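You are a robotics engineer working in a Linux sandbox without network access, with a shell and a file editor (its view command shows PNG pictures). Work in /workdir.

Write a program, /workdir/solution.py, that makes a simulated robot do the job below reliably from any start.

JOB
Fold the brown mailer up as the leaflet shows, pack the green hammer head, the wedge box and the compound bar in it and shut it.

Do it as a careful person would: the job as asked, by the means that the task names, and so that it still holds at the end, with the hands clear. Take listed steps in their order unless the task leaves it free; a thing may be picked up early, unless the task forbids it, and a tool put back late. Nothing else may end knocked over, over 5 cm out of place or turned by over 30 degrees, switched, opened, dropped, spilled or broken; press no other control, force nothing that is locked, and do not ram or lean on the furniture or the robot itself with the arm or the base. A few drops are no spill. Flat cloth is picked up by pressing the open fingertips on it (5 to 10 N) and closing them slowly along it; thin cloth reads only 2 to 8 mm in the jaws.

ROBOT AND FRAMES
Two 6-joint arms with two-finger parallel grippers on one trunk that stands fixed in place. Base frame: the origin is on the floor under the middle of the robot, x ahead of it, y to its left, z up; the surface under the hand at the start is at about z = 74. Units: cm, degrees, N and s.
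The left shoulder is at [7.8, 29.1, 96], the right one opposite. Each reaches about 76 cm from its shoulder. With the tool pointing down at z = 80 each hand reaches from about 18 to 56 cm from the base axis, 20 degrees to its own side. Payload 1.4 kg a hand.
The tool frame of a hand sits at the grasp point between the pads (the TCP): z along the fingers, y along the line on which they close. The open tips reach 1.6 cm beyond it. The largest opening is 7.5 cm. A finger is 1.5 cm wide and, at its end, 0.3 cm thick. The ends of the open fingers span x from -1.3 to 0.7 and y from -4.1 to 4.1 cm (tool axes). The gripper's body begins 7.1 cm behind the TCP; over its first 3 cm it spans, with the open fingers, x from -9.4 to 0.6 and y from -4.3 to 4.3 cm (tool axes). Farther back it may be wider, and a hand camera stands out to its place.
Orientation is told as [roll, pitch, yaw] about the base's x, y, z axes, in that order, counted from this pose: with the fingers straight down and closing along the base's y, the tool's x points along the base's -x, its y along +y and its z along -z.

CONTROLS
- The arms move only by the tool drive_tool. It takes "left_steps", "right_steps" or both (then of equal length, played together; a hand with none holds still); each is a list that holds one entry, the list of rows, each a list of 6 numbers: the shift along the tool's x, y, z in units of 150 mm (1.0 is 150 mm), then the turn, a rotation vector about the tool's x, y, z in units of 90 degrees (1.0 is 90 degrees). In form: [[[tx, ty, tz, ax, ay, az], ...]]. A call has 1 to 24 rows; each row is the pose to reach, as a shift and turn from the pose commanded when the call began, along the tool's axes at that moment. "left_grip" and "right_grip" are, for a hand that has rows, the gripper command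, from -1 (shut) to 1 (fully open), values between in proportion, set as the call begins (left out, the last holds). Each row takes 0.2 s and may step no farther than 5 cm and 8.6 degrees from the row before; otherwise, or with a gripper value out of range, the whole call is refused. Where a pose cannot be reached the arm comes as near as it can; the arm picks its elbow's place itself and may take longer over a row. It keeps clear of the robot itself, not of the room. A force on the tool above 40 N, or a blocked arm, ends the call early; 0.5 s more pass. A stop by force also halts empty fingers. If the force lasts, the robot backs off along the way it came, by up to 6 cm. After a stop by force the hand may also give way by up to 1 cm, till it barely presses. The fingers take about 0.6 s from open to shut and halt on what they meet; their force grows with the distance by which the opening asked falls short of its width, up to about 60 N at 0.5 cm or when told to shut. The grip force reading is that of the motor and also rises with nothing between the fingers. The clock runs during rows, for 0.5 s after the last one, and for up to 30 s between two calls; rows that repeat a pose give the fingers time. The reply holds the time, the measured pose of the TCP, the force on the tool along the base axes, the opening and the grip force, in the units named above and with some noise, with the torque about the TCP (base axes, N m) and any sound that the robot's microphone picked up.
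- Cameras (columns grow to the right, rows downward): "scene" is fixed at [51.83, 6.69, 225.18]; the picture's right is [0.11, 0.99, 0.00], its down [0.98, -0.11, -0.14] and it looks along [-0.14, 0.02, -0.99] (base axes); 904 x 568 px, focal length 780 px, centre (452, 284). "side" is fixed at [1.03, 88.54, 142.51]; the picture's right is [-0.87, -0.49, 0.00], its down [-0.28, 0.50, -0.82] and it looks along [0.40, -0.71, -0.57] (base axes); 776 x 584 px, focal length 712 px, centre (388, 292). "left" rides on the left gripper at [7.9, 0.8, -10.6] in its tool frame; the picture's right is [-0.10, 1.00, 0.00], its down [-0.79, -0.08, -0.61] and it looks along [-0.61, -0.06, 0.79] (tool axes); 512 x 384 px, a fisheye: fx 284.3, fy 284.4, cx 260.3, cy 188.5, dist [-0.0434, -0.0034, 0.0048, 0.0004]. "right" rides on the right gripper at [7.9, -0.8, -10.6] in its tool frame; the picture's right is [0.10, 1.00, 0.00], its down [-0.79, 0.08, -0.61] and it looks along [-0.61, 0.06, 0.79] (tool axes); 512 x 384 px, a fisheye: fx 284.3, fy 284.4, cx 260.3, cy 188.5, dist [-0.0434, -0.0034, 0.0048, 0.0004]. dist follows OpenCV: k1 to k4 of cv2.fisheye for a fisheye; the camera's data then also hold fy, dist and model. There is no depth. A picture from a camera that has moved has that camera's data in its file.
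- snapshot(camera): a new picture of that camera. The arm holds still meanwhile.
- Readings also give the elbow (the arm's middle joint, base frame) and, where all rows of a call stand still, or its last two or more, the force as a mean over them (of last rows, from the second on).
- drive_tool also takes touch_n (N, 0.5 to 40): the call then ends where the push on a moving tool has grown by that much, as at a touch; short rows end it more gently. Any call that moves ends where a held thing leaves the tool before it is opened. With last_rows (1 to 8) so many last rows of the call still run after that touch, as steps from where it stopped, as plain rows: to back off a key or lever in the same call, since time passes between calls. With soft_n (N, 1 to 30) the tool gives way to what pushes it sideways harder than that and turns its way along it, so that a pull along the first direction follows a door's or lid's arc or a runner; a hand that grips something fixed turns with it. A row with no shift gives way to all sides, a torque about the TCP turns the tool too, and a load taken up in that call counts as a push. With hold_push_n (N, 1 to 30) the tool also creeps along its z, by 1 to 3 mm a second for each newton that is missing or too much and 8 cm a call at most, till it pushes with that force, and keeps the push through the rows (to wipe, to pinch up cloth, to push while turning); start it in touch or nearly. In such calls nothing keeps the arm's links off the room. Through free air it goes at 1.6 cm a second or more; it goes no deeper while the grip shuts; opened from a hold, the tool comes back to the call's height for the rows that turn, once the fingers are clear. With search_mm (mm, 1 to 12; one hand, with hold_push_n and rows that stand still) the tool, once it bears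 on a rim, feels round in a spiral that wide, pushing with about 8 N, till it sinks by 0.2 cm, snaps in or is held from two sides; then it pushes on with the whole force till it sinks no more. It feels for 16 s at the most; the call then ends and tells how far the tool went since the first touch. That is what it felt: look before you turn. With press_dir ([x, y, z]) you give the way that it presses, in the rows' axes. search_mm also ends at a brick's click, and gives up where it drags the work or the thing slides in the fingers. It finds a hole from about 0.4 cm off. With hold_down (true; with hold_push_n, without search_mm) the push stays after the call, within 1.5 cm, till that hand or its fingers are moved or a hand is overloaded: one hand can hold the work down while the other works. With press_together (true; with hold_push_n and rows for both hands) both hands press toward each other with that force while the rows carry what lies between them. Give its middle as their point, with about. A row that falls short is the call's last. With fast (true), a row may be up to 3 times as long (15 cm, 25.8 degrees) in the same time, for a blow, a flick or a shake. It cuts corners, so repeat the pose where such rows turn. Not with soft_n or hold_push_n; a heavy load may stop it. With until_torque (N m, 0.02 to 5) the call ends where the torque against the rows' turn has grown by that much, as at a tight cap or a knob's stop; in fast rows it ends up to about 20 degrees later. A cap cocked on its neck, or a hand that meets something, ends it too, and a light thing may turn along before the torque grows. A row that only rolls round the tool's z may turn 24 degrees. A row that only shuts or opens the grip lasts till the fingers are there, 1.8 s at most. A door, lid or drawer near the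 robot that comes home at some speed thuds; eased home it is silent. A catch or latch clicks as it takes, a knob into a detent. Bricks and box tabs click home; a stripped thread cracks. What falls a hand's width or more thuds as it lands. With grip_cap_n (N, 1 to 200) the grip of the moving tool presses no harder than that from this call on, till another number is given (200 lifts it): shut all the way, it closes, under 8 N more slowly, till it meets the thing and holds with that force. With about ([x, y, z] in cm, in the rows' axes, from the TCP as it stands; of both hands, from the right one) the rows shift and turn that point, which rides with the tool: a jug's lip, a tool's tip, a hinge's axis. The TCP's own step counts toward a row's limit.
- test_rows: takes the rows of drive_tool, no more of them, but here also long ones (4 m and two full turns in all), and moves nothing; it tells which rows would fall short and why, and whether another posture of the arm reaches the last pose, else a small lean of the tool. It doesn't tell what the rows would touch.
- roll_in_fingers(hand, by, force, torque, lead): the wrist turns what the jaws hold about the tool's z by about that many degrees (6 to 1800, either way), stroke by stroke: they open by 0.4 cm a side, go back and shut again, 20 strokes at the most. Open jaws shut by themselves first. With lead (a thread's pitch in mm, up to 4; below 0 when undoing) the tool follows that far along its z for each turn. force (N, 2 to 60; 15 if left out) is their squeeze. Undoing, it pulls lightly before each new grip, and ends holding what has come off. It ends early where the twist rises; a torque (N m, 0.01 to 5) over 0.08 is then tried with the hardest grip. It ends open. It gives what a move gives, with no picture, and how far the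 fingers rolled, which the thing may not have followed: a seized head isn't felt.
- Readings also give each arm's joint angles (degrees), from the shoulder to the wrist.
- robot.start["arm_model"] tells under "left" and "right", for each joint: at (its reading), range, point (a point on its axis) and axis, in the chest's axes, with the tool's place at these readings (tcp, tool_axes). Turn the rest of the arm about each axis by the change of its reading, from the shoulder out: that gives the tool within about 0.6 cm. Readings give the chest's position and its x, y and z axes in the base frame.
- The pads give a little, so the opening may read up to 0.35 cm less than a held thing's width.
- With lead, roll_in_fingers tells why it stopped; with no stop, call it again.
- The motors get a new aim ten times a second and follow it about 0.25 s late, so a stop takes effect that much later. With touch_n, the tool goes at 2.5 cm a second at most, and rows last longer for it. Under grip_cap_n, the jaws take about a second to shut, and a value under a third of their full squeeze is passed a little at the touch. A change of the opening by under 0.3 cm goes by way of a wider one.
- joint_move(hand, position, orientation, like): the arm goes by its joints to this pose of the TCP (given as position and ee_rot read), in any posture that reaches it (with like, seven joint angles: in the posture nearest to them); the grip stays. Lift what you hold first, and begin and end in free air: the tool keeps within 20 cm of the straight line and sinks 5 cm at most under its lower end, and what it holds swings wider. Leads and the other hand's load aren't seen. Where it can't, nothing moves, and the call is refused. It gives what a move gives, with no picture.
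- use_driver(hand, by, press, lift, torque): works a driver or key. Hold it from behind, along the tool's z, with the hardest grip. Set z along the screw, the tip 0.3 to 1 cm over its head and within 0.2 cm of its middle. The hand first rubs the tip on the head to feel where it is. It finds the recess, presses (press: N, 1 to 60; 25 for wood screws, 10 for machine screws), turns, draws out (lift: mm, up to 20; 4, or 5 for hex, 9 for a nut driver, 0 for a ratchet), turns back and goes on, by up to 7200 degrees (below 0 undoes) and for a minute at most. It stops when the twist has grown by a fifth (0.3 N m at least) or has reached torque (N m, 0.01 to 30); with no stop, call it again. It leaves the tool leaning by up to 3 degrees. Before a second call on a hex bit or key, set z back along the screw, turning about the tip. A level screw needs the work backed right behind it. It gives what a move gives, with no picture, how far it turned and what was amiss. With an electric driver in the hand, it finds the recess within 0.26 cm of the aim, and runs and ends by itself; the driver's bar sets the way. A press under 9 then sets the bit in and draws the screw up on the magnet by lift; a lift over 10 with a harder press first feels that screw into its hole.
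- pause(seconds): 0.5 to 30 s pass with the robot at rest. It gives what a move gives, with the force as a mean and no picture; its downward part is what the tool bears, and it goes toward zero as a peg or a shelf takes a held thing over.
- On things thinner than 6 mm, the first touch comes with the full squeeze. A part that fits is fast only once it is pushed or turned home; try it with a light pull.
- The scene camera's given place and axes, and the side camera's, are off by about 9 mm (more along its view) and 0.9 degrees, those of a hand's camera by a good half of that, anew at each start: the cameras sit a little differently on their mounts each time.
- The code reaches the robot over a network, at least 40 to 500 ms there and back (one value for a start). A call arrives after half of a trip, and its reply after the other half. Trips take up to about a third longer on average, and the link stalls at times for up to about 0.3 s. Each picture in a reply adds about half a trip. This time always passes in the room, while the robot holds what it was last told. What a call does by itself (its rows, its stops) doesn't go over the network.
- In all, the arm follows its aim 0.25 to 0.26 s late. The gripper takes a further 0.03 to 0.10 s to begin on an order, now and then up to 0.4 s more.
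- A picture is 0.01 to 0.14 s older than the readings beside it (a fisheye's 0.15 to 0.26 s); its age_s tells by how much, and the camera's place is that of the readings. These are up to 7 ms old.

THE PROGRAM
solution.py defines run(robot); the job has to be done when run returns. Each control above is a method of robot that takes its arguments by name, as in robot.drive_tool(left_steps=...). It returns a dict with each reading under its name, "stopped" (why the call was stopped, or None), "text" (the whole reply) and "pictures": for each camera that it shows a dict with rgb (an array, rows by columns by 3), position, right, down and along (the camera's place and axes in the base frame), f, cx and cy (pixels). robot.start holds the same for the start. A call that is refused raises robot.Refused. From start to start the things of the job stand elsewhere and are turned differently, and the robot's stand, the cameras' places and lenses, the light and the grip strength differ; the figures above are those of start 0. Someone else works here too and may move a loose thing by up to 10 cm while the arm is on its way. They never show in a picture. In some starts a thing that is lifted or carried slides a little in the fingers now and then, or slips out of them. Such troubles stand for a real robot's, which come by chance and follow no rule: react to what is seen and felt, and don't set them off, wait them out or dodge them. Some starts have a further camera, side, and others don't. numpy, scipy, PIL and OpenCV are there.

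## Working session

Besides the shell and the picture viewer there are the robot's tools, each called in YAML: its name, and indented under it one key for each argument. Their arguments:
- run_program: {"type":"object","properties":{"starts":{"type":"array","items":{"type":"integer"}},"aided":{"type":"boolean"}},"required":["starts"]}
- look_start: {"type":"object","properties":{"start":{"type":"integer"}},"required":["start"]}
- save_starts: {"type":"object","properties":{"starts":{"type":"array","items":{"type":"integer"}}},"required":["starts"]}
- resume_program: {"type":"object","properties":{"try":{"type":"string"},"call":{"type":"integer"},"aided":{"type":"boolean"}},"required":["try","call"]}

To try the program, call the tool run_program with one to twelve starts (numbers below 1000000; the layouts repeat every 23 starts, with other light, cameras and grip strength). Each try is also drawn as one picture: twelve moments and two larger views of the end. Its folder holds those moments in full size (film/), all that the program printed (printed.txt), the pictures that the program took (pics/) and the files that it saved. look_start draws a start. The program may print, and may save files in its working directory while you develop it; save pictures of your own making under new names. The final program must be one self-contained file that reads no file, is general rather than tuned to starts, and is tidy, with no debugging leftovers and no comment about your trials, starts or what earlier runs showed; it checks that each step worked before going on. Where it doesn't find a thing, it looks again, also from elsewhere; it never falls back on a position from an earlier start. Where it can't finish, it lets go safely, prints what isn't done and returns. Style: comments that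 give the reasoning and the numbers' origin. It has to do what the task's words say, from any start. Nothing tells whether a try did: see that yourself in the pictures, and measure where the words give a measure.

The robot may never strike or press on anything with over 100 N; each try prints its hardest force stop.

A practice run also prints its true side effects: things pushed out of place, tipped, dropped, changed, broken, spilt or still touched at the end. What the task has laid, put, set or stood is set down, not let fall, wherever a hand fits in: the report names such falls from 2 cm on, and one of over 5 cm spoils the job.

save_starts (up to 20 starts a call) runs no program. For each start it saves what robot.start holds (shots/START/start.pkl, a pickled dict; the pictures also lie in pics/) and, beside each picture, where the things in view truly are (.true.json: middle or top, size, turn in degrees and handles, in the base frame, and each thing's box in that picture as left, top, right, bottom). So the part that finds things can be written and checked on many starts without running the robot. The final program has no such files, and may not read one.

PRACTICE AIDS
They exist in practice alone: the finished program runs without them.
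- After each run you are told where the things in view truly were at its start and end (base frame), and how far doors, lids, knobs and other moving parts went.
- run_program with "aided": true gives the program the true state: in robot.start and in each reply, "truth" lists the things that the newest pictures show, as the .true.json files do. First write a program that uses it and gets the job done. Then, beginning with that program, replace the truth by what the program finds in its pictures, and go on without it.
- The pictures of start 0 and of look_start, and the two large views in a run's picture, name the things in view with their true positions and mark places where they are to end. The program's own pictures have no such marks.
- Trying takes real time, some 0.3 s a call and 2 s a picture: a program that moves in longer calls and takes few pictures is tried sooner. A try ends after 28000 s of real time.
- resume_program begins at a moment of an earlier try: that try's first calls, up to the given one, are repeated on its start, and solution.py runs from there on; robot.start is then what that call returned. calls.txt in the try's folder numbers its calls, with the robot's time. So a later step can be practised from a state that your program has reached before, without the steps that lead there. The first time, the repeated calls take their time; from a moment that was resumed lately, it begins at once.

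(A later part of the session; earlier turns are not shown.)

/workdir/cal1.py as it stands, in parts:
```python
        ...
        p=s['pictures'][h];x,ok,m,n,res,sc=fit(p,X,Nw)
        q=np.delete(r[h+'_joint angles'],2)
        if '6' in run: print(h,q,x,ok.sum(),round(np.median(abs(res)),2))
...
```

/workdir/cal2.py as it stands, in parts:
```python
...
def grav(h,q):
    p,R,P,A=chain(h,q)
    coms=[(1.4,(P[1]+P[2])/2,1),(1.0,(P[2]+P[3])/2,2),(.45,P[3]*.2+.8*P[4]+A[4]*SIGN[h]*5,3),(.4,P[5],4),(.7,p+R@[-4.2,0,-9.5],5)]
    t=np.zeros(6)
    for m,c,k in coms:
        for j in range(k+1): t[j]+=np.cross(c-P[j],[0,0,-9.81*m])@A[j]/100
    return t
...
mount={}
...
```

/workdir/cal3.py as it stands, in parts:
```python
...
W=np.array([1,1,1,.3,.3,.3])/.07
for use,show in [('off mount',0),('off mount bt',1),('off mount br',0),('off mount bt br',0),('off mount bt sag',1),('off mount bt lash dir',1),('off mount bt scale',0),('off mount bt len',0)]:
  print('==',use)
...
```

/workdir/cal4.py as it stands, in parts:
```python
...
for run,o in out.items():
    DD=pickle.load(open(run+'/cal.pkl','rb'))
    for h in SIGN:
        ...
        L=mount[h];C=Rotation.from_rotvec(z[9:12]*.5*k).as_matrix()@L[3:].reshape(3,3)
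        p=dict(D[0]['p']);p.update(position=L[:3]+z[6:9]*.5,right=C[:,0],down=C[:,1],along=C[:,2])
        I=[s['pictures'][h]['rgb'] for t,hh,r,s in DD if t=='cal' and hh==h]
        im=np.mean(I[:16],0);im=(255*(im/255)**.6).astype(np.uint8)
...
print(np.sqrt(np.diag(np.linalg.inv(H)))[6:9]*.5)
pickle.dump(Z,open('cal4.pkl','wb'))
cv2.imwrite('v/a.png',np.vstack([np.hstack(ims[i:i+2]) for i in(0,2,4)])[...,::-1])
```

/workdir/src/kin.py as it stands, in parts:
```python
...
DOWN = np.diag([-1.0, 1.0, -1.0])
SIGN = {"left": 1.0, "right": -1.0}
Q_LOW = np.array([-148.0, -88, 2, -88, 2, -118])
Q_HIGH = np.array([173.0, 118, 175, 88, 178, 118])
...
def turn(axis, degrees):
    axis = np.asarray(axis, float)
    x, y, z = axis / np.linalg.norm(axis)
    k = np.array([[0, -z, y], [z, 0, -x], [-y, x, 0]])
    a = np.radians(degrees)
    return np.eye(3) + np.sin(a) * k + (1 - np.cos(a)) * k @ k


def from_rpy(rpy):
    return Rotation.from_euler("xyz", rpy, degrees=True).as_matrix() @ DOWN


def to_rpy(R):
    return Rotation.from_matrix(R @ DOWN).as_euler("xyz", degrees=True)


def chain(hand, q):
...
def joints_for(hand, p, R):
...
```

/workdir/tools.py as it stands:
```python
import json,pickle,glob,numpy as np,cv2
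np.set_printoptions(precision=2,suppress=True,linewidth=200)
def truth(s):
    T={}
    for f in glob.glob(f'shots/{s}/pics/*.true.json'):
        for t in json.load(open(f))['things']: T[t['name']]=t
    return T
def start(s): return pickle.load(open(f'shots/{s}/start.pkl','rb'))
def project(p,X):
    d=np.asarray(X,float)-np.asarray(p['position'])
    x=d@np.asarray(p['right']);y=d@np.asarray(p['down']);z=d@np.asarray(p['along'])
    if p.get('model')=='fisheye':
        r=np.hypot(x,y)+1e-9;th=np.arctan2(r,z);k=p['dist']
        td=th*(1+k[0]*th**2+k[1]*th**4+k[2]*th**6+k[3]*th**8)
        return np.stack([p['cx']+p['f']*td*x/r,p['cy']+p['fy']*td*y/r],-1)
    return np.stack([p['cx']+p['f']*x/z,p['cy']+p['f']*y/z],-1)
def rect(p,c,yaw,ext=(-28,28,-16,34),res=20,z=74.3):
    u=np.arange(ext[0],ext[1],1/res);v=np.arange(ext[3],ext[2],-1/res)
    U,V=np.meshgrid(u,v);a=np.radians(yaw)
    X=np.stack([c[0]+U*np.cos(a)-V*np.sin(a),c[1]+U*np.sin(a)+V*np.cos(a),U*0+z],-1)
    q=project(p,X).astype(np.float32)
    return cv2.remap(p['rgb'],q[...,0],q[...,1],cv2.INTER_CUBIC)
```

View /workdir/v/a.png

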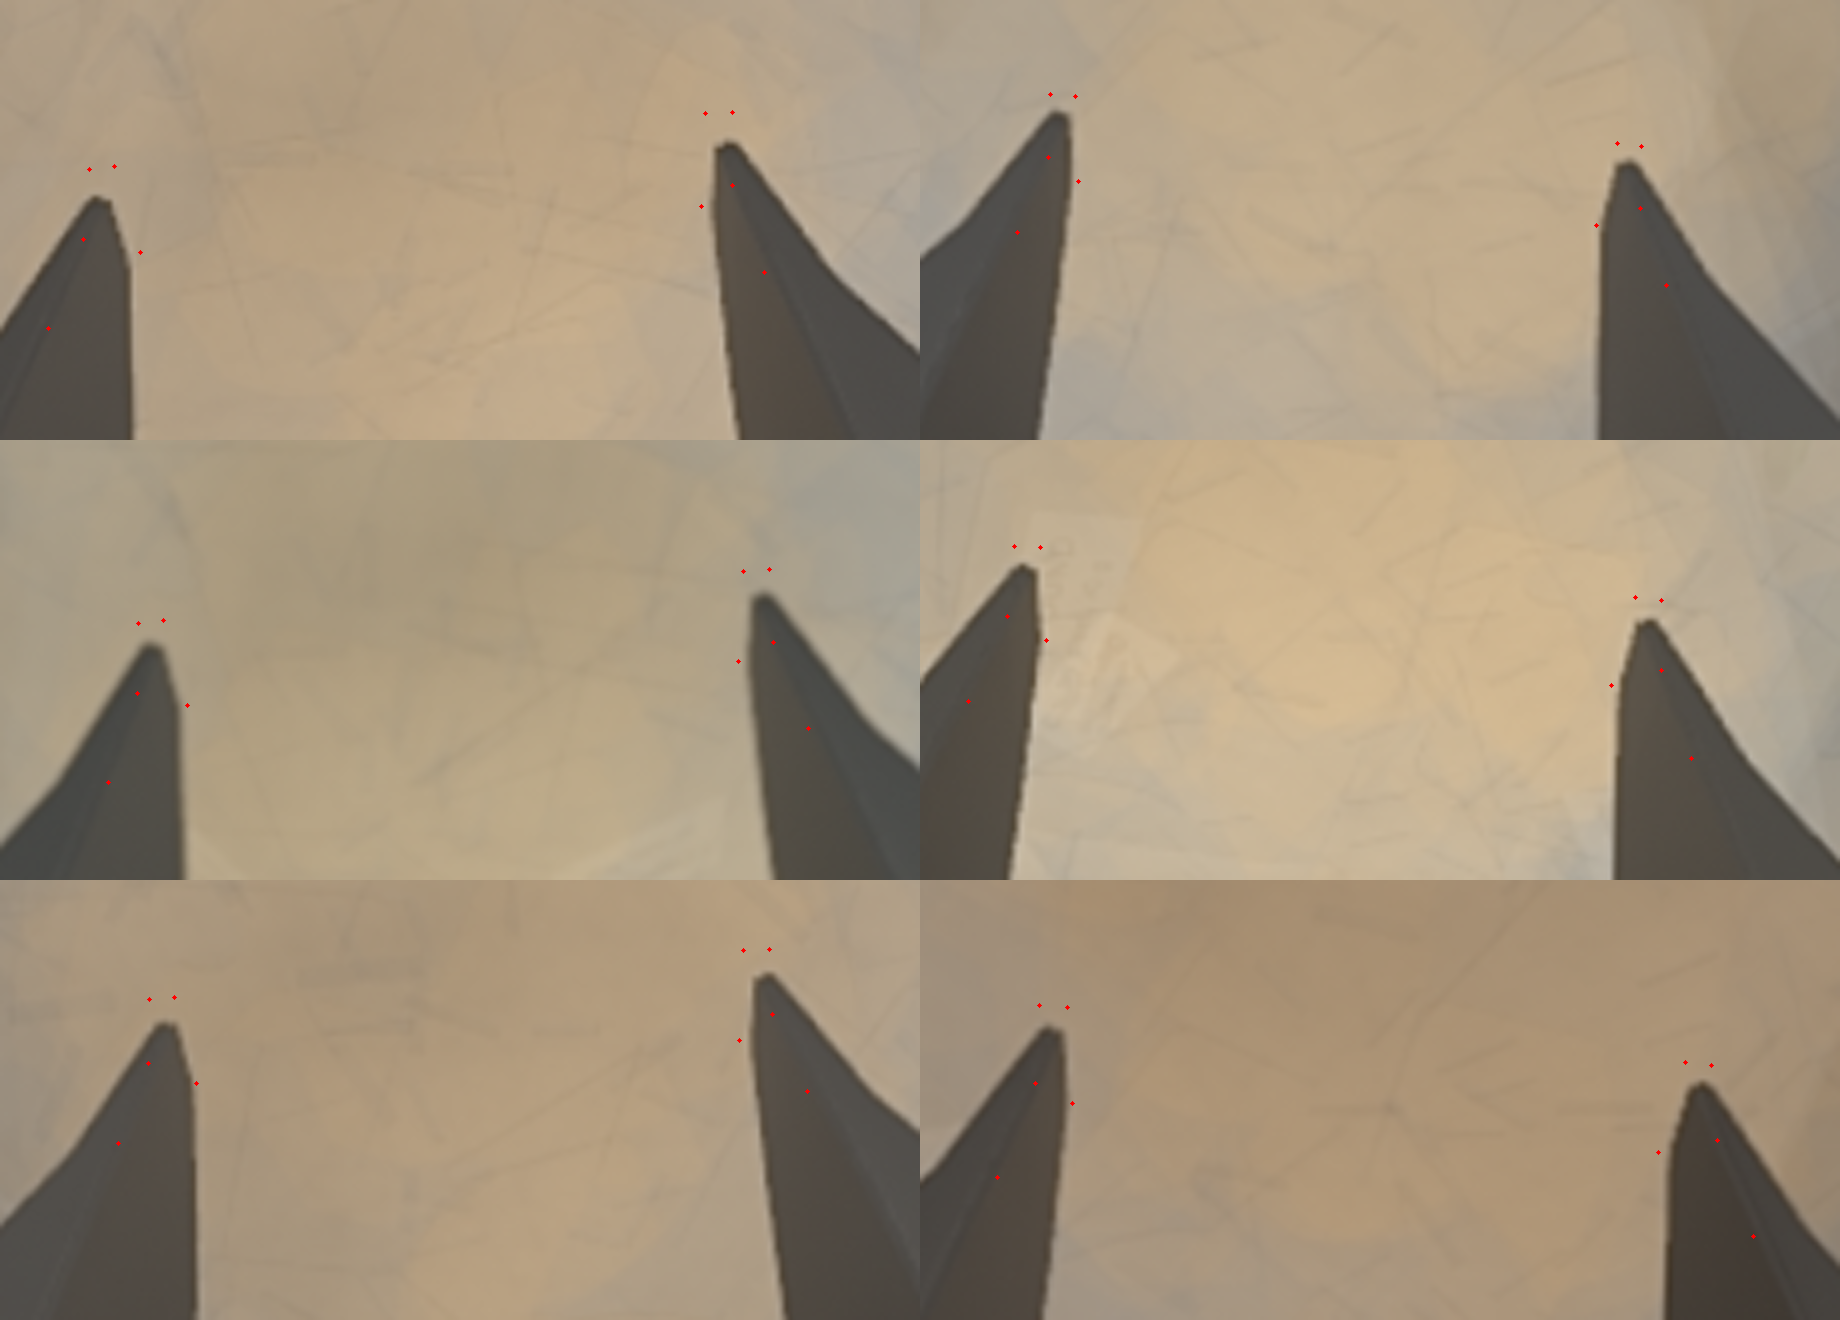

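```bash
cd /workdir && cat > t.py <<'E'
exec(open('cal3.py').read().split("for use,show")[0])
ims=[]
for s in range(24):
    st=start(s);p=max([st['pictures'][c] for c in('scene','side')],key=lambda p:-p['along'][2])
    im=rect(p,[0,0],-90,ext=(-65,65,0,100),res=2.5,z=74).copy()
    f=lambda x,y:(int((65-y)*2.5),int((100-x)*2.5))
    for y in(30,-30): cv2.circle(im,f(6,y),120,(0,255,0),1)
    cv2.rectangle(im,f(44,10.3),f(32,-10.3),(255,0,0),1);cv2.putText(im,str(s),(5,20),0,.7,(255,255,0),2)
    ims.append(im)
cv2.imwrite('v/a.png',np.vstack([np.hstack(ims[i:i+6]) for i in(0,6,12,18)])[...,::-1])
Z=pickle.load(open('cal4.pkl','rb'));run='runs/004_start6'
def tp(h,r):
    z=Z[run,h];q=np.delete(r[h+'_joint angles'],2);g=grav(h,q);q=q+z[:6]*2;q[1:5]+=z[17:21]*[.2,.2,1,1]*g[1:5]
    p,R,P,_=chain(h,q);B=Rotation.from_rotvec([z[15],z[16],0],degrees=True).as_matrix();return P[0]+B@(p-P[0])+z[12:15],B@R
G=[(r,s) for t,h,r,s in pickle.load(open(run+'/cal.pkl','rb')) if t=='grip'];ims=[]
for i,ax,off in((5,0,0),(6,1,-2),(2,1,-2)):
    r,s=G[i];pl,Rl=tp('left',r);pr,Rr=tp('right',r);z=Z[run,'right'];L=mount['right']
    C=Rr@Rotation.from_rotvec(z[9:12]*.5*k).as_matrix()@L[3:].reshape(3,3)
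    p=dict(s['pictures']['right']);p.update(position=pr+Rr@(L[:3]+z[6:9]*.5),right=C[:,0],down=C[:,1],along=C[:,2])
    lo=-12 if ax==0 else -8
    U,V=np.meshgrid(np.arange(lo,lo+16,1/36),np.arange(-17,3,1/36));X=np.zeros(U.shape+(3,));X[...,ax]=U;X[...,1-ax]=off;X[...,2]=V
    q=project(p,pl+X@Rl.T).astype(np.float32);im=cv2.remap(p['rgb'],q[...,0],q[...,1],cv2.INTER_CUBIC);im=np.clip(330*(im/255.)**.6,0,255).astype(np.uint8)
    for u in range(lo,lo+16):
        for v in range(-17,3): cv2.circle(im,((u-lo)*36,(v+17)*36),3 if u%5==0 and v%5==0 else 1,(255,0,0) if u or v else (0,255,0),-1)
    ims.append(im);print(Rl.T@(p['position']-pl))
cv2.imwrite('v/b.png',np.hstack(ims)[...,::-1])
E
python3 t.py | tail -3
```

```text
[ -3.61 -28.55  -3.12]
[-32.85  -0.66  -3.32]
[-35.72  -0.42  -3.63]
```

View /workdir/v/a.png

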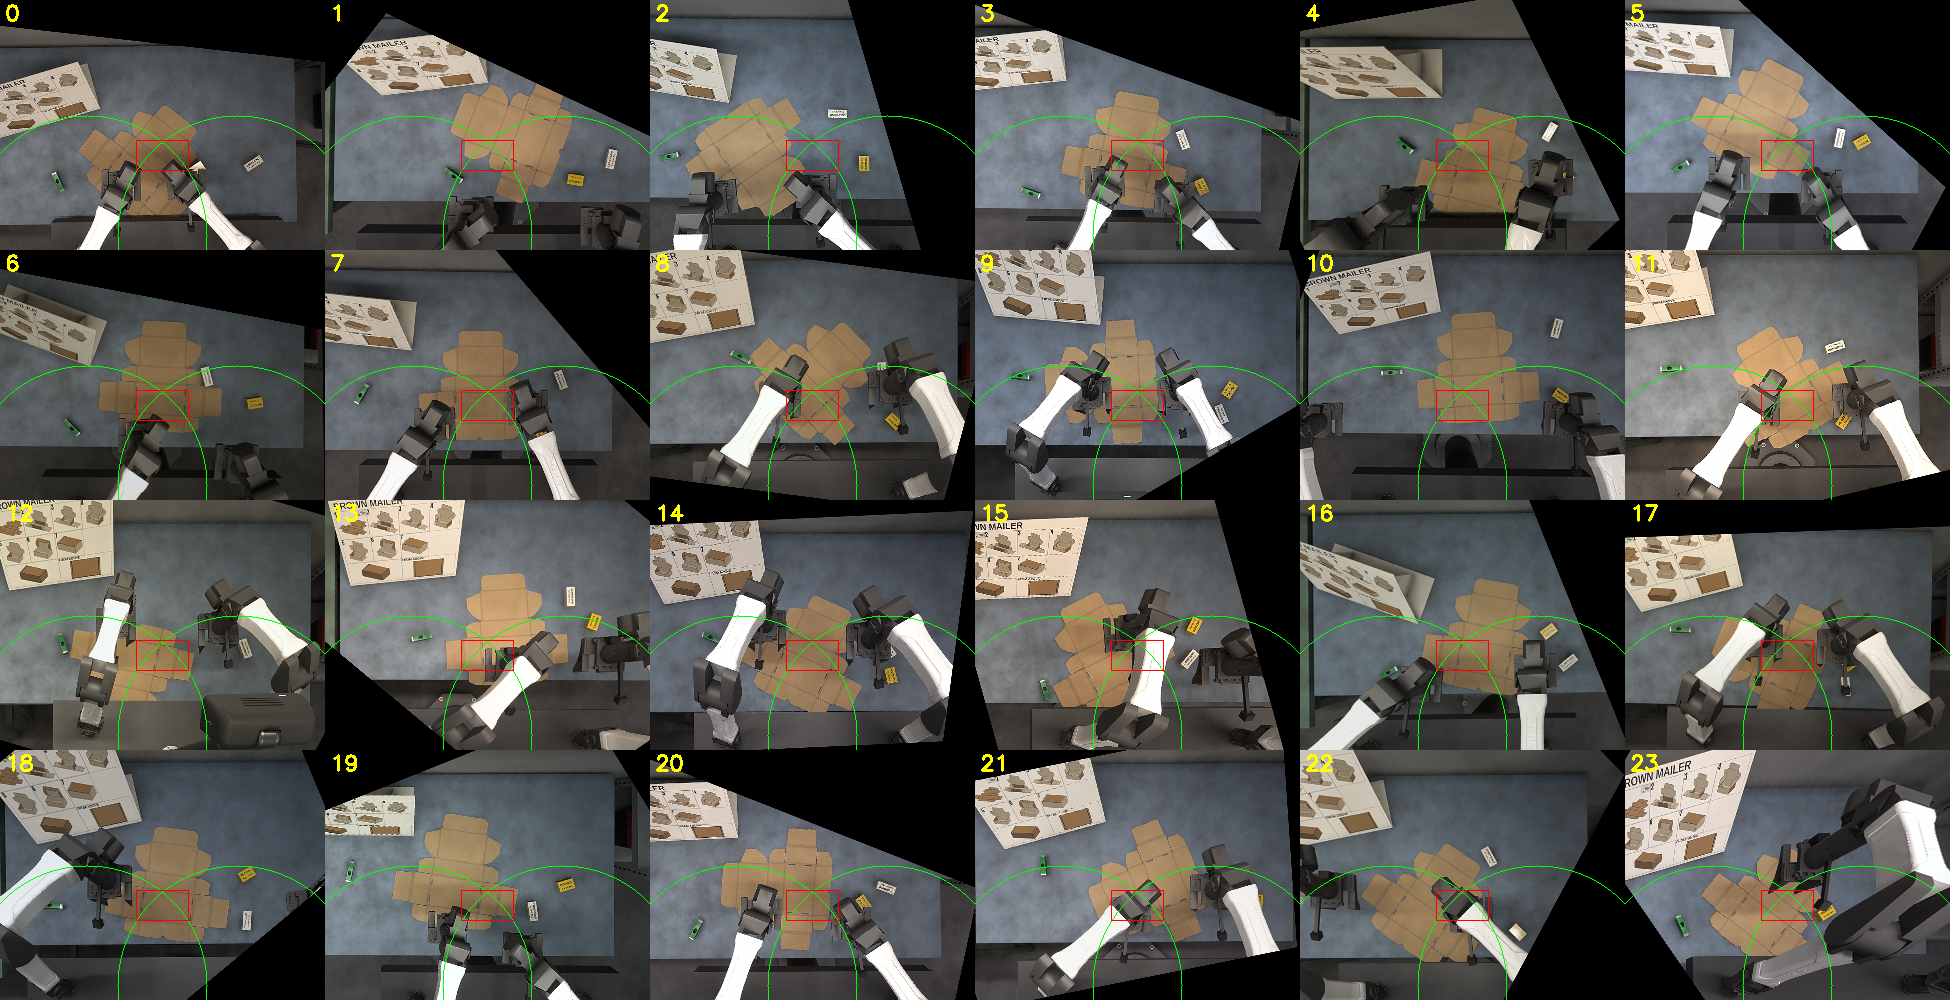

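View /workdir/v/b.png

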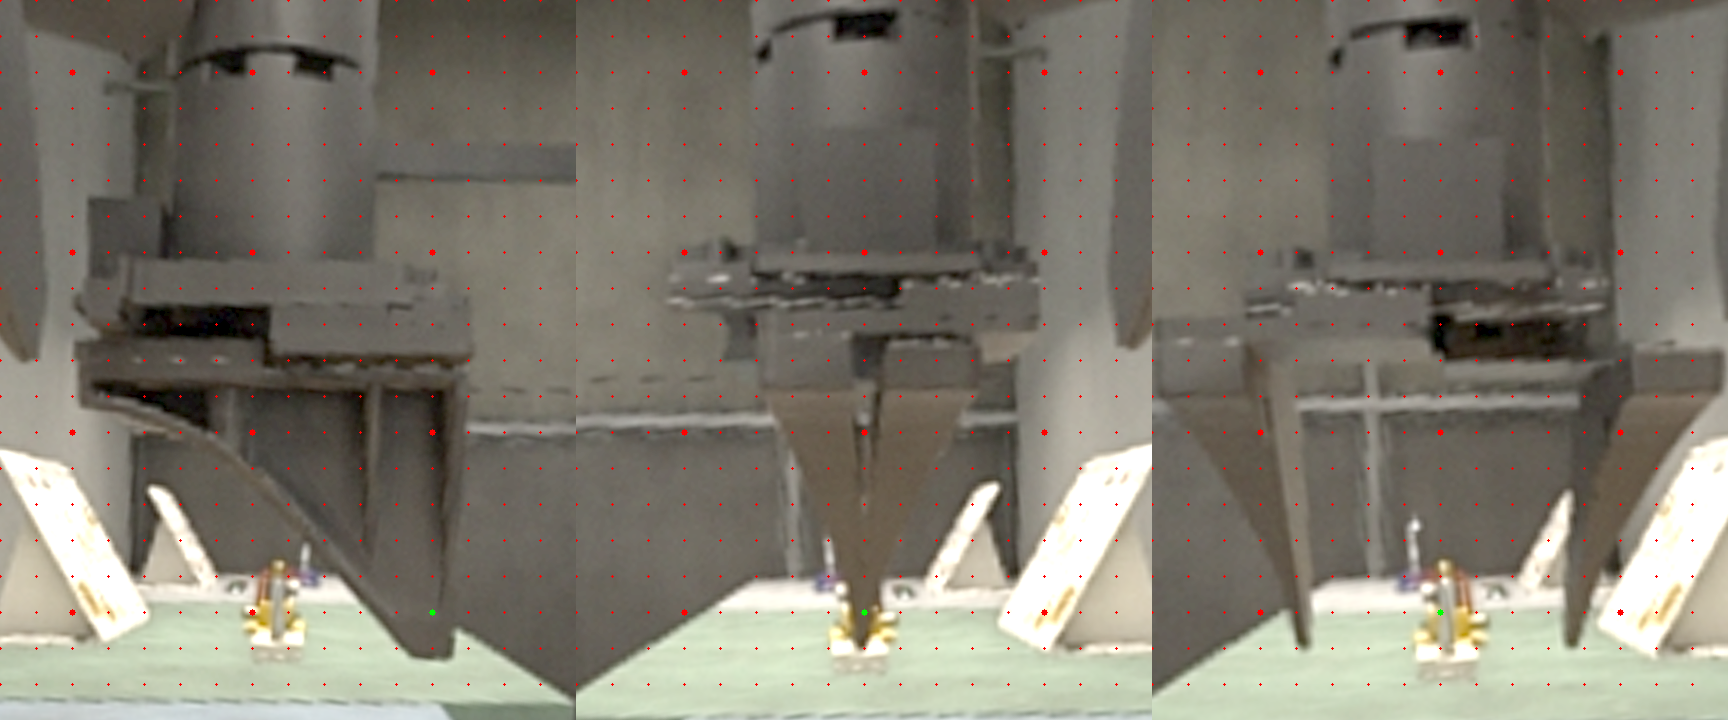

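```bash
cd /workdir && cat > src/arm.py <<'E'


UP = np.array([0.0, 0.0, 1.0])
RAD = np.pi / 180
TABLE = 74.0
OTHER = {"left": "right", "right": "left"}
TIP = {"left": np.array([-0.1, 0, 1.45]), "right": np.array([-0.1, 0, 1.58])}
SAG = np.array([0, 0.04, 0.04, 0.3, 0.3, 0])


def unit(v):
    v = np.asarray(v, float)
    return v / np.linalg.norm(v)


def spin(rotvec):
    angle = np.linalg.norm(rotvec)
    return turn(rotvec, angle) if angle > 1e-9 else np.eye(3)


def rotvec(R):
    return Rotation.from_matrix(R).as_rotvec(degrees=True)


def sag(hand, q):
    p, R, P, A = chain(hand, q)
    masses = [(1.4, (P[1] + P[2]) / 2), (1.0, (P[2] + P[3]) / 2), (0.45, 0.2 * P[3] + 0.8 * P[4] + 5 * SIGN[hand] * A[4]),
              (0.4, P[5]), (0.7, p + R @ [-4.2, 0, -9.5])]
    torque = np.zeros(6)
    for k, (m, c) in enumerate(masses, 2):
        r = c - P[:k]
        torque[:k] += 0.0981 * m * (r[:, 0] * A[:k, 1] - r[:, 1] * A[:k, 0])
    return SAG * torque


class Arm:
    def __init__(self, hand):
        self.hand = hand
        self.fix = np.zeros(17)
        self.foot = np.array([6, 30 * SIGN[hand], 91.9])
        self.order = None

    def real(self, p, R):
        q = joints_for(self.hand, p, R)
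        p, R, _, _ = chain(self.hand, q + self.fix[:6] + sag(self.hand, q))
        B = spin([*self.fix[15:17], 0])
        return self.foot + self.fix[12:15] + B @ (p - self.foot), B @ R

    def read(self, p, R):
        B = spin([*self.fix[15:17], 0]).T
        q = joints_for(self.hand, self.foot + B @ (p - self.foot - self.fix[12:15]), B @ R)
        if q is None:
            raise ValueError(f"out of reach {self.hand} {p}")
        q = q - self.fix[:6] - sag(self.hand, q)
        if (q < Q_LOW).any() or (q > Q_HIGH).any():
            print("LIMIT", self.hand, p.round(1), q.round(0))
        return chain(self.hand, q)[:2]


class Rig:
    def __init__(self, robot):
        self.robot = robot
        self.last = robot.start
        self.arm = {h: Arm(h) for h in SIGN}
        for h in SIGN:
            self.arm[h].order = self.reading(h)

    def reading(self, h):
        return np.array(self.last[h + "_position"]), from_rpy(self.last[h + "_ee_rot"])

    def tip(self, h):
        p, R = self.arm[h].real(*self.reading(h))
        return p + R @ TIP[h], R

    def aim(self, h):
        p, R = self.arm[h].real(*self.arm[h].order)
        return p + R @ TIP[h], R

    def jump(self, h, pose):
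        p, R = self.arm[h].read(pose[0] - pose[1] @ TIP[h], pose[1])
        self.last = self.robot.joint_move(hand=h, position=p.tolist(), orientation=to_rpy(R).tolist())
        self.arm[h].order = p, R

    def move(self, paths, step=2.0, width=None, rest=0, **options):
        paths = {h: [self.aim(h)] + list(path) for h, path in paths.items()}
        poses = {h: [] for h in paths}
        for k in range(1, max(map(len, paths.values()))):
            legs = {h: (path[min(k - 1, len(path) - 1)], path[min(k, len(path) - 1)]) for h, path in paths.items()}
            n = max(max(np.linalg.norm(b[0] - a[0]) / step, np.linalg.norm(rotvec(b[1] @ a[1].T)) / 7.5) for a, b in legs.values())
            n = max(1, int(np.ceil(n - 0.05)))
            for h, (a, b) in legs.items():
                w = rotvec(b[1] @ a[1].T)
                for t in np.arange(1, n + 1) / n:
                    R = spin(w * t) @ a[1]
                    poses[h].append(self.arm[h].read(a[0] + t * (b[0] - a[0]) - R @ TIP[h], R))
        for h in poses:
            poses[h] += [poses[h][-1] if poses[h] else self.arm[h].order] * rest
        count = max(map(len, poses.values()))
        for first in range(0, count, 24):
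            call = dict(options)
            for h in poses:
                p0, R0 = self.arm[h].order
                part = poses[h][first:first + 24]
                call[h + "_steps"] = [[np.r_[R0.T @ (p - p0) / 15, rotvec(R0.T @ R) / 90].tolist() for p, R in part]]
                self.arm[h].order = part[-1]
                if width is not None:
                    call[h + "_grip"] = width / 3.75 - 1
            self.last = self.robot.drive_tool(**call)
            if self.last["stopped"]:
                print("STOPPED", self.last["stopped"])
                for h in poses:
                    self.arm[h].order = self.reading(h)
                return False
        return True
E
cat > src/dev0.py <<'E'

import pickle,time
np.set_printoptions(precision=2,suppress=True,linewidth=200)
def ori(z,x):
    z=unit(z);x=unit(np.array(x,float)-z*(z@np.array(x,float)));return np.stack([x,np.cross(z,x),z],1)
def lean(az,tilt,xaz):
    "tool tilted so that it points towards azimuth az; camera side towards xaz"
    return turn([np.sin(az*RAD),-np.cos(az*RAD),0],tilt)@turn(UP,xaz-180)@DOWN
class Dev(Rig):
    def __init__(s,robot):
        super().__init__(robot);s.ang={};s.ims=[]
        for h in SIGN: s.arm[h].fix=np.array(FIX[h])
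        s.look(None)
    def look(s,tag,cams=('scene','side'),keep=('side',)):
        seen={}
        for c in cams:
            r=s.robot.snapshot(camera=c)
            if tag and c in keep: s.ims.append((tag,c,r['pictures'][c],s.c))
            for t in r['truth']:
                if t['name']=='brown mailer': s.c=np.array([*t['centre'][:2],TABLE]);s.yaw=t['yaw'];s.B=turn(UP,t['yaw']);s.tilt=t['tilt']
                elif 'now' in t: seen[''.join(w[0] for w in t['name'].split()[2:])]=t['now']
        s.ang.update(seen)
        if tag: print(tag,'t',s.last['clock'],s.c[:2],s.yaw,s.tilt,{k:v for k,v in sorted(seen.items()) if abs(v)>.4})
    def P(s,p,R): return s.c+s.B@np.array(p,float),s.B@R
    def go(s,h,pts,R=None,say=None,**kw):
        s.move({h:[s.P(p,R) if R is not None else s.P(*p) for p in pts]},**kw)
        if say: print('  ',say,h[0],'aim',s.B.T@(s.aim(h)[0]-s.c),'tip',s.B.T@(s.tip(h)[0]-s.c),'F',s.B.T@s.last[h+'_ft_force'],s.last[h+'_gripper_width'],[l for l in s.last['text'].split('\n') if 'sound' in l or 'hear' in l])
    def save(s): pickle.dump(s.ims,open('ims.pkl','wb'))
def run(robot):
    d=Dev(robot)
    try: exp(d)
    finally: d.save()
E
cat > mk0.py <<'E'
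import pickle,numpy as np,sys
Z=pickle.load(open('cal4.pkl','rb'))
fix={}
for h in('left','right'):
    z=Z['runs/004_start'+sys.argv[2],h];f=np.r_[z[:6]*2,z[6:12]/2,z[12:17]]
    f[1:5]+=(z[17:21]*[.2,.2,1,1]-[.04,.04,.3,.3])*[8,5,.4,0];f[3]+=.06
    fix[h]=f.round(3).tolist()
open('solution.py','w').write(''.join(open(f).read() for f in['src/kin.py','src/arm.py','src/dev0.py',sys.argv[1]])+'\nFIX=%r\n'%fix)
E
cat > show.py <<'E'
from tools import *
import sys
run=sorted(glob.glob('runs/*'))[-1] if len(sys.argv)<2 or sys.argv[1]=='-' else glob.glob('runs/'+sys.argv[1]+'*')[0]
I=pickle.load(open(run+'/ims.pkl','rb'));o=[]
if len(sys.argv)>2: I=eval('I['+sys.argv[2]+']')
for tag,c,p,cen in I:
    im=p['rgb'];im=(255*np.clip(im/np.percentile(im,99.5),0,1)**.7).astype(np.uint8)
    if c in('side','scene'):
        u=project(p,cen+[3,0,7]);r=p['f']*27/np.linalg.norm(p['position']-cen);k=200/r
        im=cv2.warpAffine(im,np.array([[k,0,200-k*u[0]],[0,k,150-k*u[1]]]),(400,300),flags=cv2.INTER_CUBIC)
    else: im=cv2.resize(im[::-1,::-1],(400,300),interpolation=cv2.INTER_AREA)
    cv2.putText(im,tag,(4,16),0,.55,(255,255,0),1,cv2.LINE_AA);o.append(im)
n=4
while len(o)%n:o.append(o[0]*0)
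cv2.imwrite('v/a.png',np.vstack([np.hstack(o[i:i+n]) for i in range(0,len(o),n)])[...,::-1])
E
cat > e1.py <<'E'
def exp(d):
    L,Rr='left','right'
    cams=dict(cams=('scene','left'),keep=('left',))
    d.jump(L,d.P([-26,0,12],lean(0,45,-90)))
    H=lean(135,15,-45)
    d.jump(Rr,d.P([0,0,8],H));d.go(Rr,[[0,0,1],[0,0,-2.5]],H,width=6,say='hold')
    for name,tilt,w,xaz in(('closed45',45,0,-90),('open50',50,3,-90),('open20',20,3,-90),('edge35',35,0,0)):
        R=lean(0,tilt,xaz)
        y=R[:,1]*(1 if R[2,1]<0 else -1)
        off=-y*(w/2+.27) if xaz else R[:,0]*.5
        pt=lambda u,z:np.array([u,0,z])+off
        d.go(L,[pt(-26,3)],R,width=w)
        d.go(L,[pt(-26,-.4)],R,step=.7,say='down')
        d.go(L,[pt(-23,-.4)],R,step=.4,say='in')
        d.look(name+' in',**cams)
        d.go(L,[pt(-22.8,2)],R,step=.3,say='up')
        d.look(name+' up',**cams)
        d.go(L,[pt(-21,2)],R,step=.4,say='on')
        d.look(name+' on',**cams)
        d.go(L,[pt(-27,2)],R)
        d.look(name+' off',cams=('scene',))
E
python3 mk0.py e1.py 6
```

```text
(no output)
```

run_program:
  starts: [6]
  aided: true

```text
start 6: the program ran to its end; ended at 63 s after 57 calls; force stops 0; side effects: post box is still touched; picture: runs/005_start6/film.png
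truly, at the start (base frame, cm): brown mailer middle [41.8, -0.3, 74.1], turned -93.0 degrees; green hammer head middle [30.8, 34.7, 75.1], turned -45.0 degrees; brown mailer inside top [42.2, -0.3, 74.3], turned -93.0 degrees; wedge box middle [40.8, -37.6, 74.9], turned 99.0 degrees; compound bar middle [51.2, -18.5, 74.9], turned -165.0 degrees; brown mailer left front ear middle [33.0, 12.8, 74.1], turned to -0.0 degrees (shut 90.0, open 0.0); brown mailer front wall middle [32.3, 0.1, 74.1], turned to 0.0 degrees (shut 90.0, open 0.0); brown mailer left outer wall middle [42.4, 13.4, 74.1], turned to 0.0 degrees (shut 90.0, open 0.0); brown mailer left wall top middle [42.6, 17.0, 74.1], turned to 0.0 degrees (shut 90.0, open 0.0); brown mailer left inner wall middle [42.7, 20.7, 74.1], turned to 0.0 degrees (shut 90.0, open 0.0); brown mailer right front ear middle [31.8, -12.6, 74.1], turned to -0.0 degrees (shut 90.0, open 0.0); brown mailer left back ear middle [51.7, 12.0, 74.1], turned to 0.0 degrees (shut 90.0, open 0.0); brown mailer back wall middle [51.3, -0.8, 74.1], turned to -0.0 degrees (shut 90.0, open 0.0); brown mailer right wall top middle [41.0, -17.7, 74.1], turned to 0.0 degrees (shut 90.0, open 0.0); brown mailer right inner wall middle [40.8, -21.3, 74.1], turned to 0.0 degrees (shut 90.0, open 0.0); brown mailer right outer wall middle [41.2, -14.0, 74.1], turned to 0.0 degrees (shut 90.0, open 0.0)
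truly, at the end (base frame, cm): brown mailer middle [41.9, -0.4, 74.1], turned -93.0 degrees; green hammer head middle [30.8, 34.7, 75.1], turned -45.0 degrees; brown mailer inside top [42.3, -0.5, 74.3], turned -93.0 degrees; wedge box middle [40.8, -37.6, 74.9], turned 99.0 degrees; compound bar middle [51.2, -18.6, 74.9], turned -166.0 degrees; brown mailer left inner wall middle [42.9, 20.5, 74.2], turned to 0.1 degrees (shut 90.0, open 0.0); brown mailer front wall middle [32.4, 0.0, 74.2], turned to 0.1 degrees (shut 90.0, open 0.0); brown mailer back wall middle [51.4, -0.9, 74.1], turned to 0.0 degrees (shut 90.0, open 0.0); brown mailer left wall top middle [42.7, 16.9, 74.2], turned to -0.1 degrees (shut 90.0, open 0.0); brown mailer right outer wall middle [41.2, -14.1, 74.1], turned to 0.0 degrees (shut 90.0, open 0.0); brown mailer left outer wall middle [42.5, 13.2, 74.2], turned to 0.0 degrees (shut 90.0, open 0.0); brown mailer right front ear middle [31.9, -12.7, 74.2], turned to 0.0 degrees (shut 90.0, open 0.0); brown mailer right back ear middle [50.6, -13.6, 74.2], turned to 0.3 degrees (shut 90.0, open 0.0); brown mailer left front ear middle [33.1, 12.7, 74.2], turned to 0.0 degrees (shut 90.0, open 0.0); brown mailer left back ear middle [51.9, 11.8, 74.1], turned to 0.0 degrees (shut 90.0, open 0.0); brown mailer right wall top middle [41.0, -17.8, 74.2], turned to -0.0 degrees (shut 90.0, open 0.0)
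truly, parts that move: brown mailer left front ear turns from 90 (shut) to 0 (open) degrees: -0 at the start, -0 to -0 on the way, 0 at the end; brown mailer front wall turns from 90 (shut) to 0 (open) degrees: 0 at the start, 0 to 0.1 on the way, 0.1 at the end; brown mailer left outer wall turns from 90 (shut) to 0 (open) degrees: 0 at the start, 0 to 4.7 on the way, 0 at the end; brown mailer left wall top turns from 90 (shut) to 0 (open) degrees: 0 at the start, -0.1 to 3.6 on the way, -0.1 at the end; brown mailer left inner wall turns from 90 (shut) to 0 (open) degrees: 0 at the start, 0 to 3.3 on the way, 0.1 at the end; brown mailer right front ear turns from 90 (shut) to 0 (open) degrees: -0 at the start, -0 to -0 on the way, 0 at the end; brown mailer left back ear turns from 90 (shut) to 0 (open) degrees: 0 at the start, 0 to 0 on the way, 0 at the end; brown mailer back wall turns from 90 (shut) to 0 (open) degrees: -0 at the start, -0 to -0 on the way, 0 at the end
   hold r aim [-0.01  0.01 -2.5 ] tip [-0.3   0.06  0.34] F [ 4.97 -4.95  9.6 ] 5.99 []
   down l aim [-25.81  -0.01  -0.21] tip [-25.97   0.06   0.16] F [-0.54  0.77  0.5 ] 0.0 []
   in l aim [-22.81  -0.01  -0.21] tip [-24.21   0.42   0.16] F [-6.11  1.88  3.3 ] 0.0 []
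closed45 in t 11.5 [41.8 -0.3] -93.0 0 {}
   up l aim [-22.61  -0.01   2.19] tip [-22.98  -0.06   1.61] F [ 0.53  1.33 -1.1 ] 0.0 []
closed45 up t 14.7 [41.8 -0.3] -93.0 0 {}
   on l aim [-20.81  -0.01   2.19] tip [-21.    -0.07   1.94] F [-1.17  1.24 -1.  ] 0.0 []
closed45 on t 17.2 [41.8 -0.3] -93.0 0 {}
closed45 off t 19.2 [41.8 -0.3] -93.0 0 {}
   down l aim [-24.86  -0.01   0.96] tip [-25.03  -0.04   1.33] F [ 0.52 -2.28  4.2 ] 2.99 []
   in l aim [-21.86  -0.01   0.96] tip [-23.11   0.48   1.39] F [-6.64  0.65  2.7 ] 3.01 []
open50 in t 24.9 [41.8 -0.3] -93.0 0 {}
   up l aim [-21.66  -0.01   3.36] tip [-23.01   0.42   2.69] F [-4.29  1.58 -0.5 ] 3.02 []
open50 up t 28.0 [41.8 -0.3] -93.0 0 {'liw': 2.6, 'low': 2.6, 'lwt': 2.8}
   on l aim [-19.86  -0.01   3.36] tip [-22.7   0.5   2.1] F [-9.28 -0.69  0.3 ] 3.06 []
open50 on t 30.6 [41.8 -0.4] -93.0 0 {'liw': 3.1, 'lwt': 2.7}
open50 off t 32.7 [41.8 -0.5] -93.0 0 {'liw': 0.9, 'low': 0.5, 'lwt': 0.9}
   down l aim [-24.34  -0.01   0.2 ] tip [-24.34   0.27   0.63] F [-0.59  3.67  1.3 ] 3.0 []
   in l aim [-21.34  -0.01   0.2 ] tip [-22.63   0.34   0.53] F [-3.48  1.52  3.5 ] 3.02 []
open20 in t 39.0 [41.8 -0.4] -93.0 0 {'liw': 0.9, 'lwt': 0.9}
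   up l aim [-21.14  -0.01   2.6 ] tip [-22.4    0.27   2.13] F [-2.13  2.39 -1.  ] 3.02 []
open20 up t 42.0 [41.9 -0.4] -93.0 0 {'liw': 2.7, 'low': 4.7, 'lwt': 3.1}
   on l aim [-19.34  -0.01   2.6 ] tip [-22.23   0.21   2.06] F [-5.93  0.39 -0.6 ] 3.03 []
open20 on t 44.5 [41.9 -0.4] -93.0 0 {'liw': 3.3, 'low': 4.3, 'lwt': 3.6}
open20 off t 46.7 [41.9 -0.4] -93.0 0 {'liw': 0.7, 'lwt': 0.6}
   down l aim [-25.59  -0.01  -0.11] tip [-25.59   0.07   0.36] F [-0.42 -1.52  3.8 ] 0.0 []
   in l aim [-22.59  -0.01  -0.11] tip [-23.96   0.51   0.36] F [-6.23 -3.43  4.3 ] 0.0 []
edge35 in t 54.6 [41.9 -0.5] -93.0 0 {}
   up l aim [-22.39  -0.01   2.29] tip [-22.48  -0.12   1.81] F [-0.55  0.97 -1.1 ] 0.0 []
edge35 up t 57.9 [41.9 -0.5] -93.0 0 {}
   on l aim [-20.59  -0.01   2.28] tip [-20.83  -0.13   1.92] F [-0.65  0.97 -0.4 ] 0.0 []
edge35 on t 60.4 [41.9 -0.4] -93.0 0 {}
edge35 off t 62.8 [41.9 -0.4] -93.0 0 {}
```

```bash
cd /workdir && cat > e1.py <<'E'
def exp(d):
    L,Rr='left','right'
    cams=dict(cams=('scene','left','side'),keep=('side',))
    R=lean(90,20,180)
    d.jump(L,d.P([-4,-14,6],R))
    H=lean(180,30,-90)
    d.jump(Rr,d.P([6,-3,8],H));d.go(Rr,[[6,-3,1],[6,-3,-2.5]],H,width=0,say='hold')
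    w=1.5
    y=R[:,1]*(1 if R[2,1]<0 else -1);off=-y*(w/2)
    arc=lambda a,r:np.array([-4,-6.15-r*np.cos(a*RAD),r*np.sin(a*RAD)])
    d.go(L,[arc(0,8)+off+[0,0,2]],R,width=w)
    d.go(L,[arc(0,8)+off-[0,0,.4],arc(0,5.5)+off-[0,0,.4]],R,step=.6,say='in')
    last=0
    for a in(20,40,60,80):
        d.go(L,[arc(b,5.5)+off for b in np.linspace(last,a,4)[1:]],R,step=.5,say=str(a));last=a
        d.look('arc%d'%a,**cams)
    d.go(L,[arc(80,10)+off,arc(0,11)+[0,0,5]],R)
    d.look('off',**cams)
    R=lean(90,40,180)
    d.go(L,[arc(0,9)+[0,0,1]],R,width=0)
    for a in(90,120,145,165):
        d.go(L,[arc(0,9)+[0,0,1]]+[arc(b,5) for b in np.linspace(10,a-4,10)],R,step=1,say=str(a))
        d.look('push%d'%a,**cams)
        d.go(L,[arc(b,5) for b in np.linspace(a-4,40,6)]+[arc(20,10)],R,say='off')
        d.look('off',**cams)
        d.last=d.robot.pause(seconds=15)
        d.look('later',cams=('scene',))
E
python3 mk0.py e1.py 6
```

```text
(no output)
```

run_program:
  starts: [6]
  aided: true

```text
start 6: the simulator could not run this start; take another
```

```bash
cd /workdir && python3 show.py
```

```text
(no output)
```

View /workdir/v/a.png

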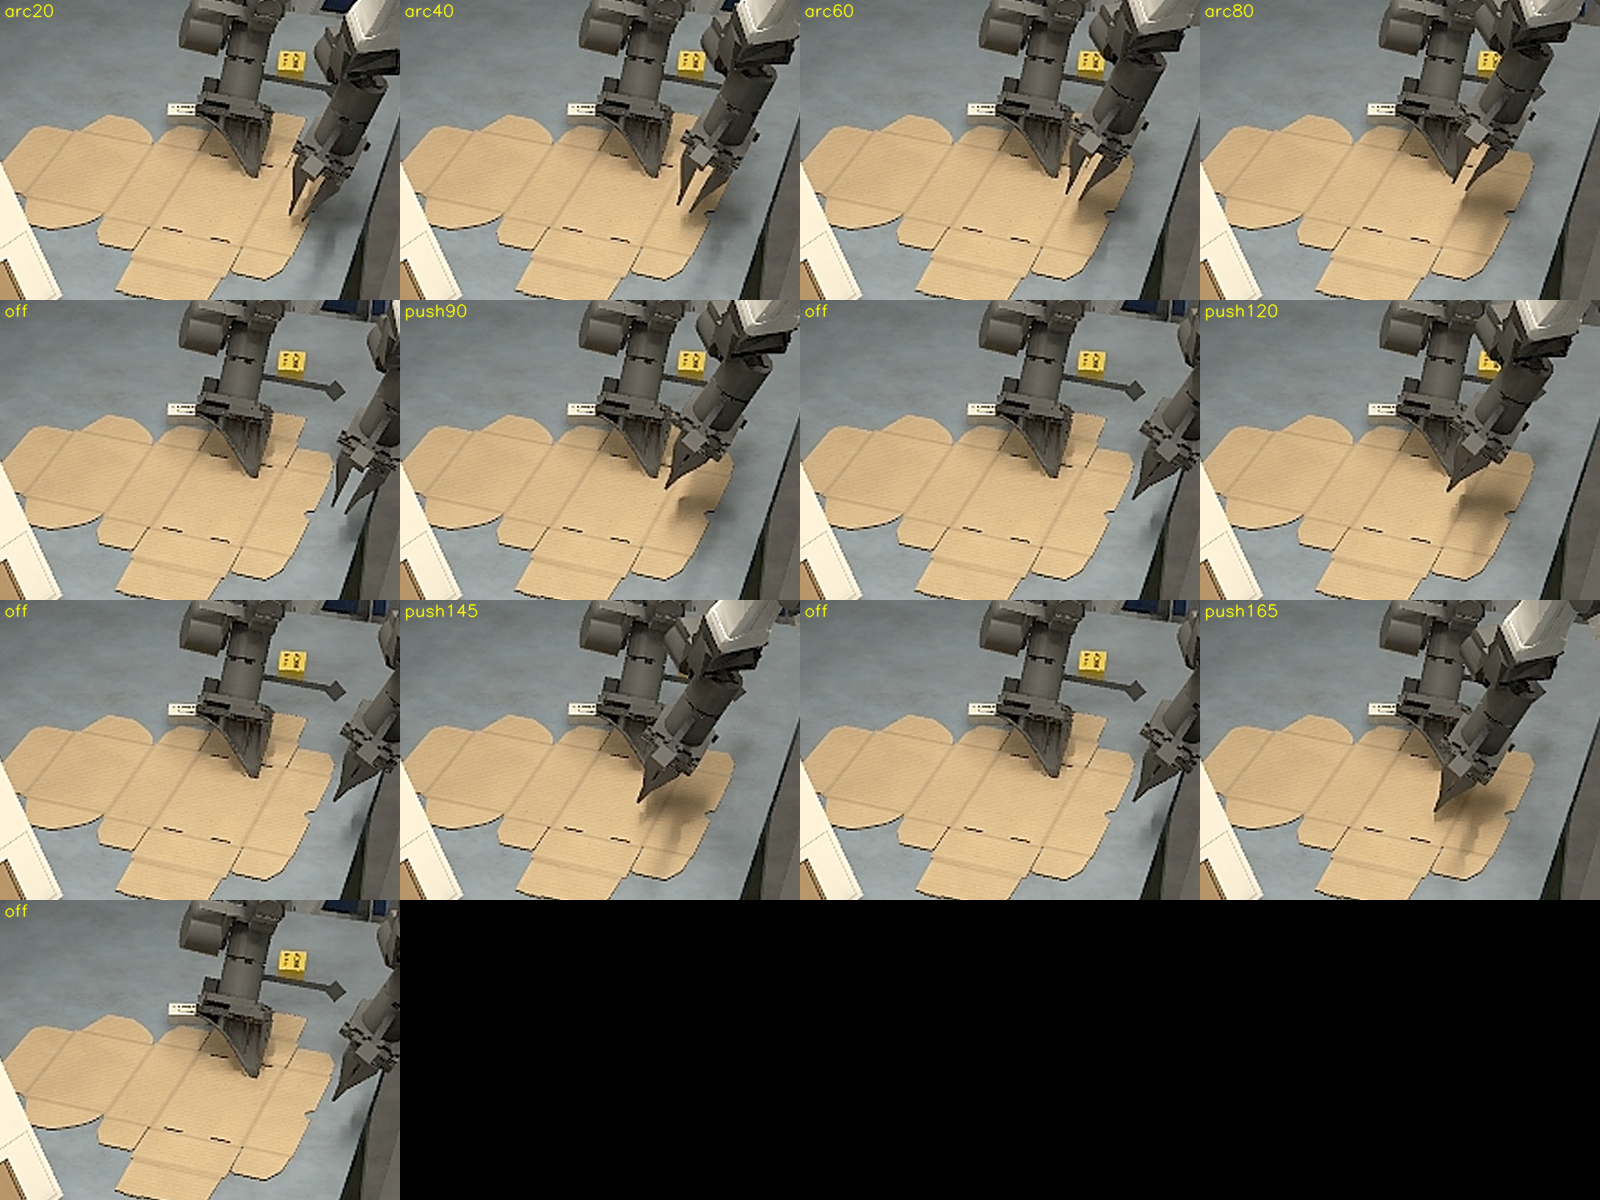

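```bash
cd /workdir && ls runs/ runs/006*; head -22 runs/006*/printed.txt
```

```text
runs/:
003_start6
004_start18
004_start6
004_start7
005_start6
006_start6

runs/006_start6:
ims.pkl
pics
printed.txt
solution.py
   hold r aim [ 5.99 -2.99 -2.5 ] tip [ 5.13 -2.63  0.24] F [2.66 0.74 6.  ] 0.0 []
   in l aim [ -4.01 -10.95  -0.15] tip [ -3.82 -12.08   0.3 ] F [-0.33 -5.12  5.5 ] 1.55 []
   20 l aim [ -4.01 -10.62   2.13] tip [ -3.94 -11.04   1.76] F [-2.43 -1.43 -0.7 ] 1.54 []
arc20 t 11.2 [42.1  0.4] -93.0 0 {}
   40 l aim [-4.01 -9.66  3.79] tip [-4.02 -9.88  3.42] F [-0.32  0.28 -1.  ] 1.54 []
arc40 t 14.5 [42.1  0.4] -93.0 0 {}
   60 l aim [-4.01 -8.2   5.02] tip [-4.05 -8.31  4.83] F [ 0.84 -0.76 -1.1 ] 1.54 []
arc60 t 17.6 [42.1  0.4] -93.0 0 {}
   80 l aim [-4.01 -6.41  5.67] tip [-3.97 -6.46  5.87] F [-0.64 -1.14  0.3 ] 1.54 []
arc80 t 20.6 [42.1  0.4] -93.0 0 {}
off t 24.4 [42.1  0.4] -93.0 0 {}
   90 l aim [-4.01 -6.5   4.98] tip [-4.05 -7.36  5.7 ] F [-0.93 -1.45  0.8 ] 0.0 []
push90 t 30.4 [42.1  0.4] -93.0 0 {}
   off l aim [ -4.01 -15.55   3.42] tip [ -4.07 -16.28   6.48] F [ 2.57  0.64 -1.5 ] 0.0 []
off t 34.1 [42.1  0.4] -93.0 0 {}
later t 51.2 [42.1  0.4] -93.0 0 {}
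   120 l aim [-4.01 -3.96  4.49] tip [-4.   -4.88  4.77] F [-1.17 -0.66  0.8 ] 0.0 []
push120 t 55.8 [42.2  0.4] -93.0 0 {}
   off l aim [ -4.01 -15.55   3.42] tip [ -3.83 -16.4    6.07] F [ 0.56  0.73 -1.5 ] 0.0 []
off t 59.5 [42.2  0.4] -93.0 0 {}
later t 76.4 [42.2  0.5] -93.0 0 {}
   145 l aim [-4.01 -2.27  3.14] tip [-4.13 -3.67  2.86] F [-1.13 -1.36  0.2 ] 0.0 []
```

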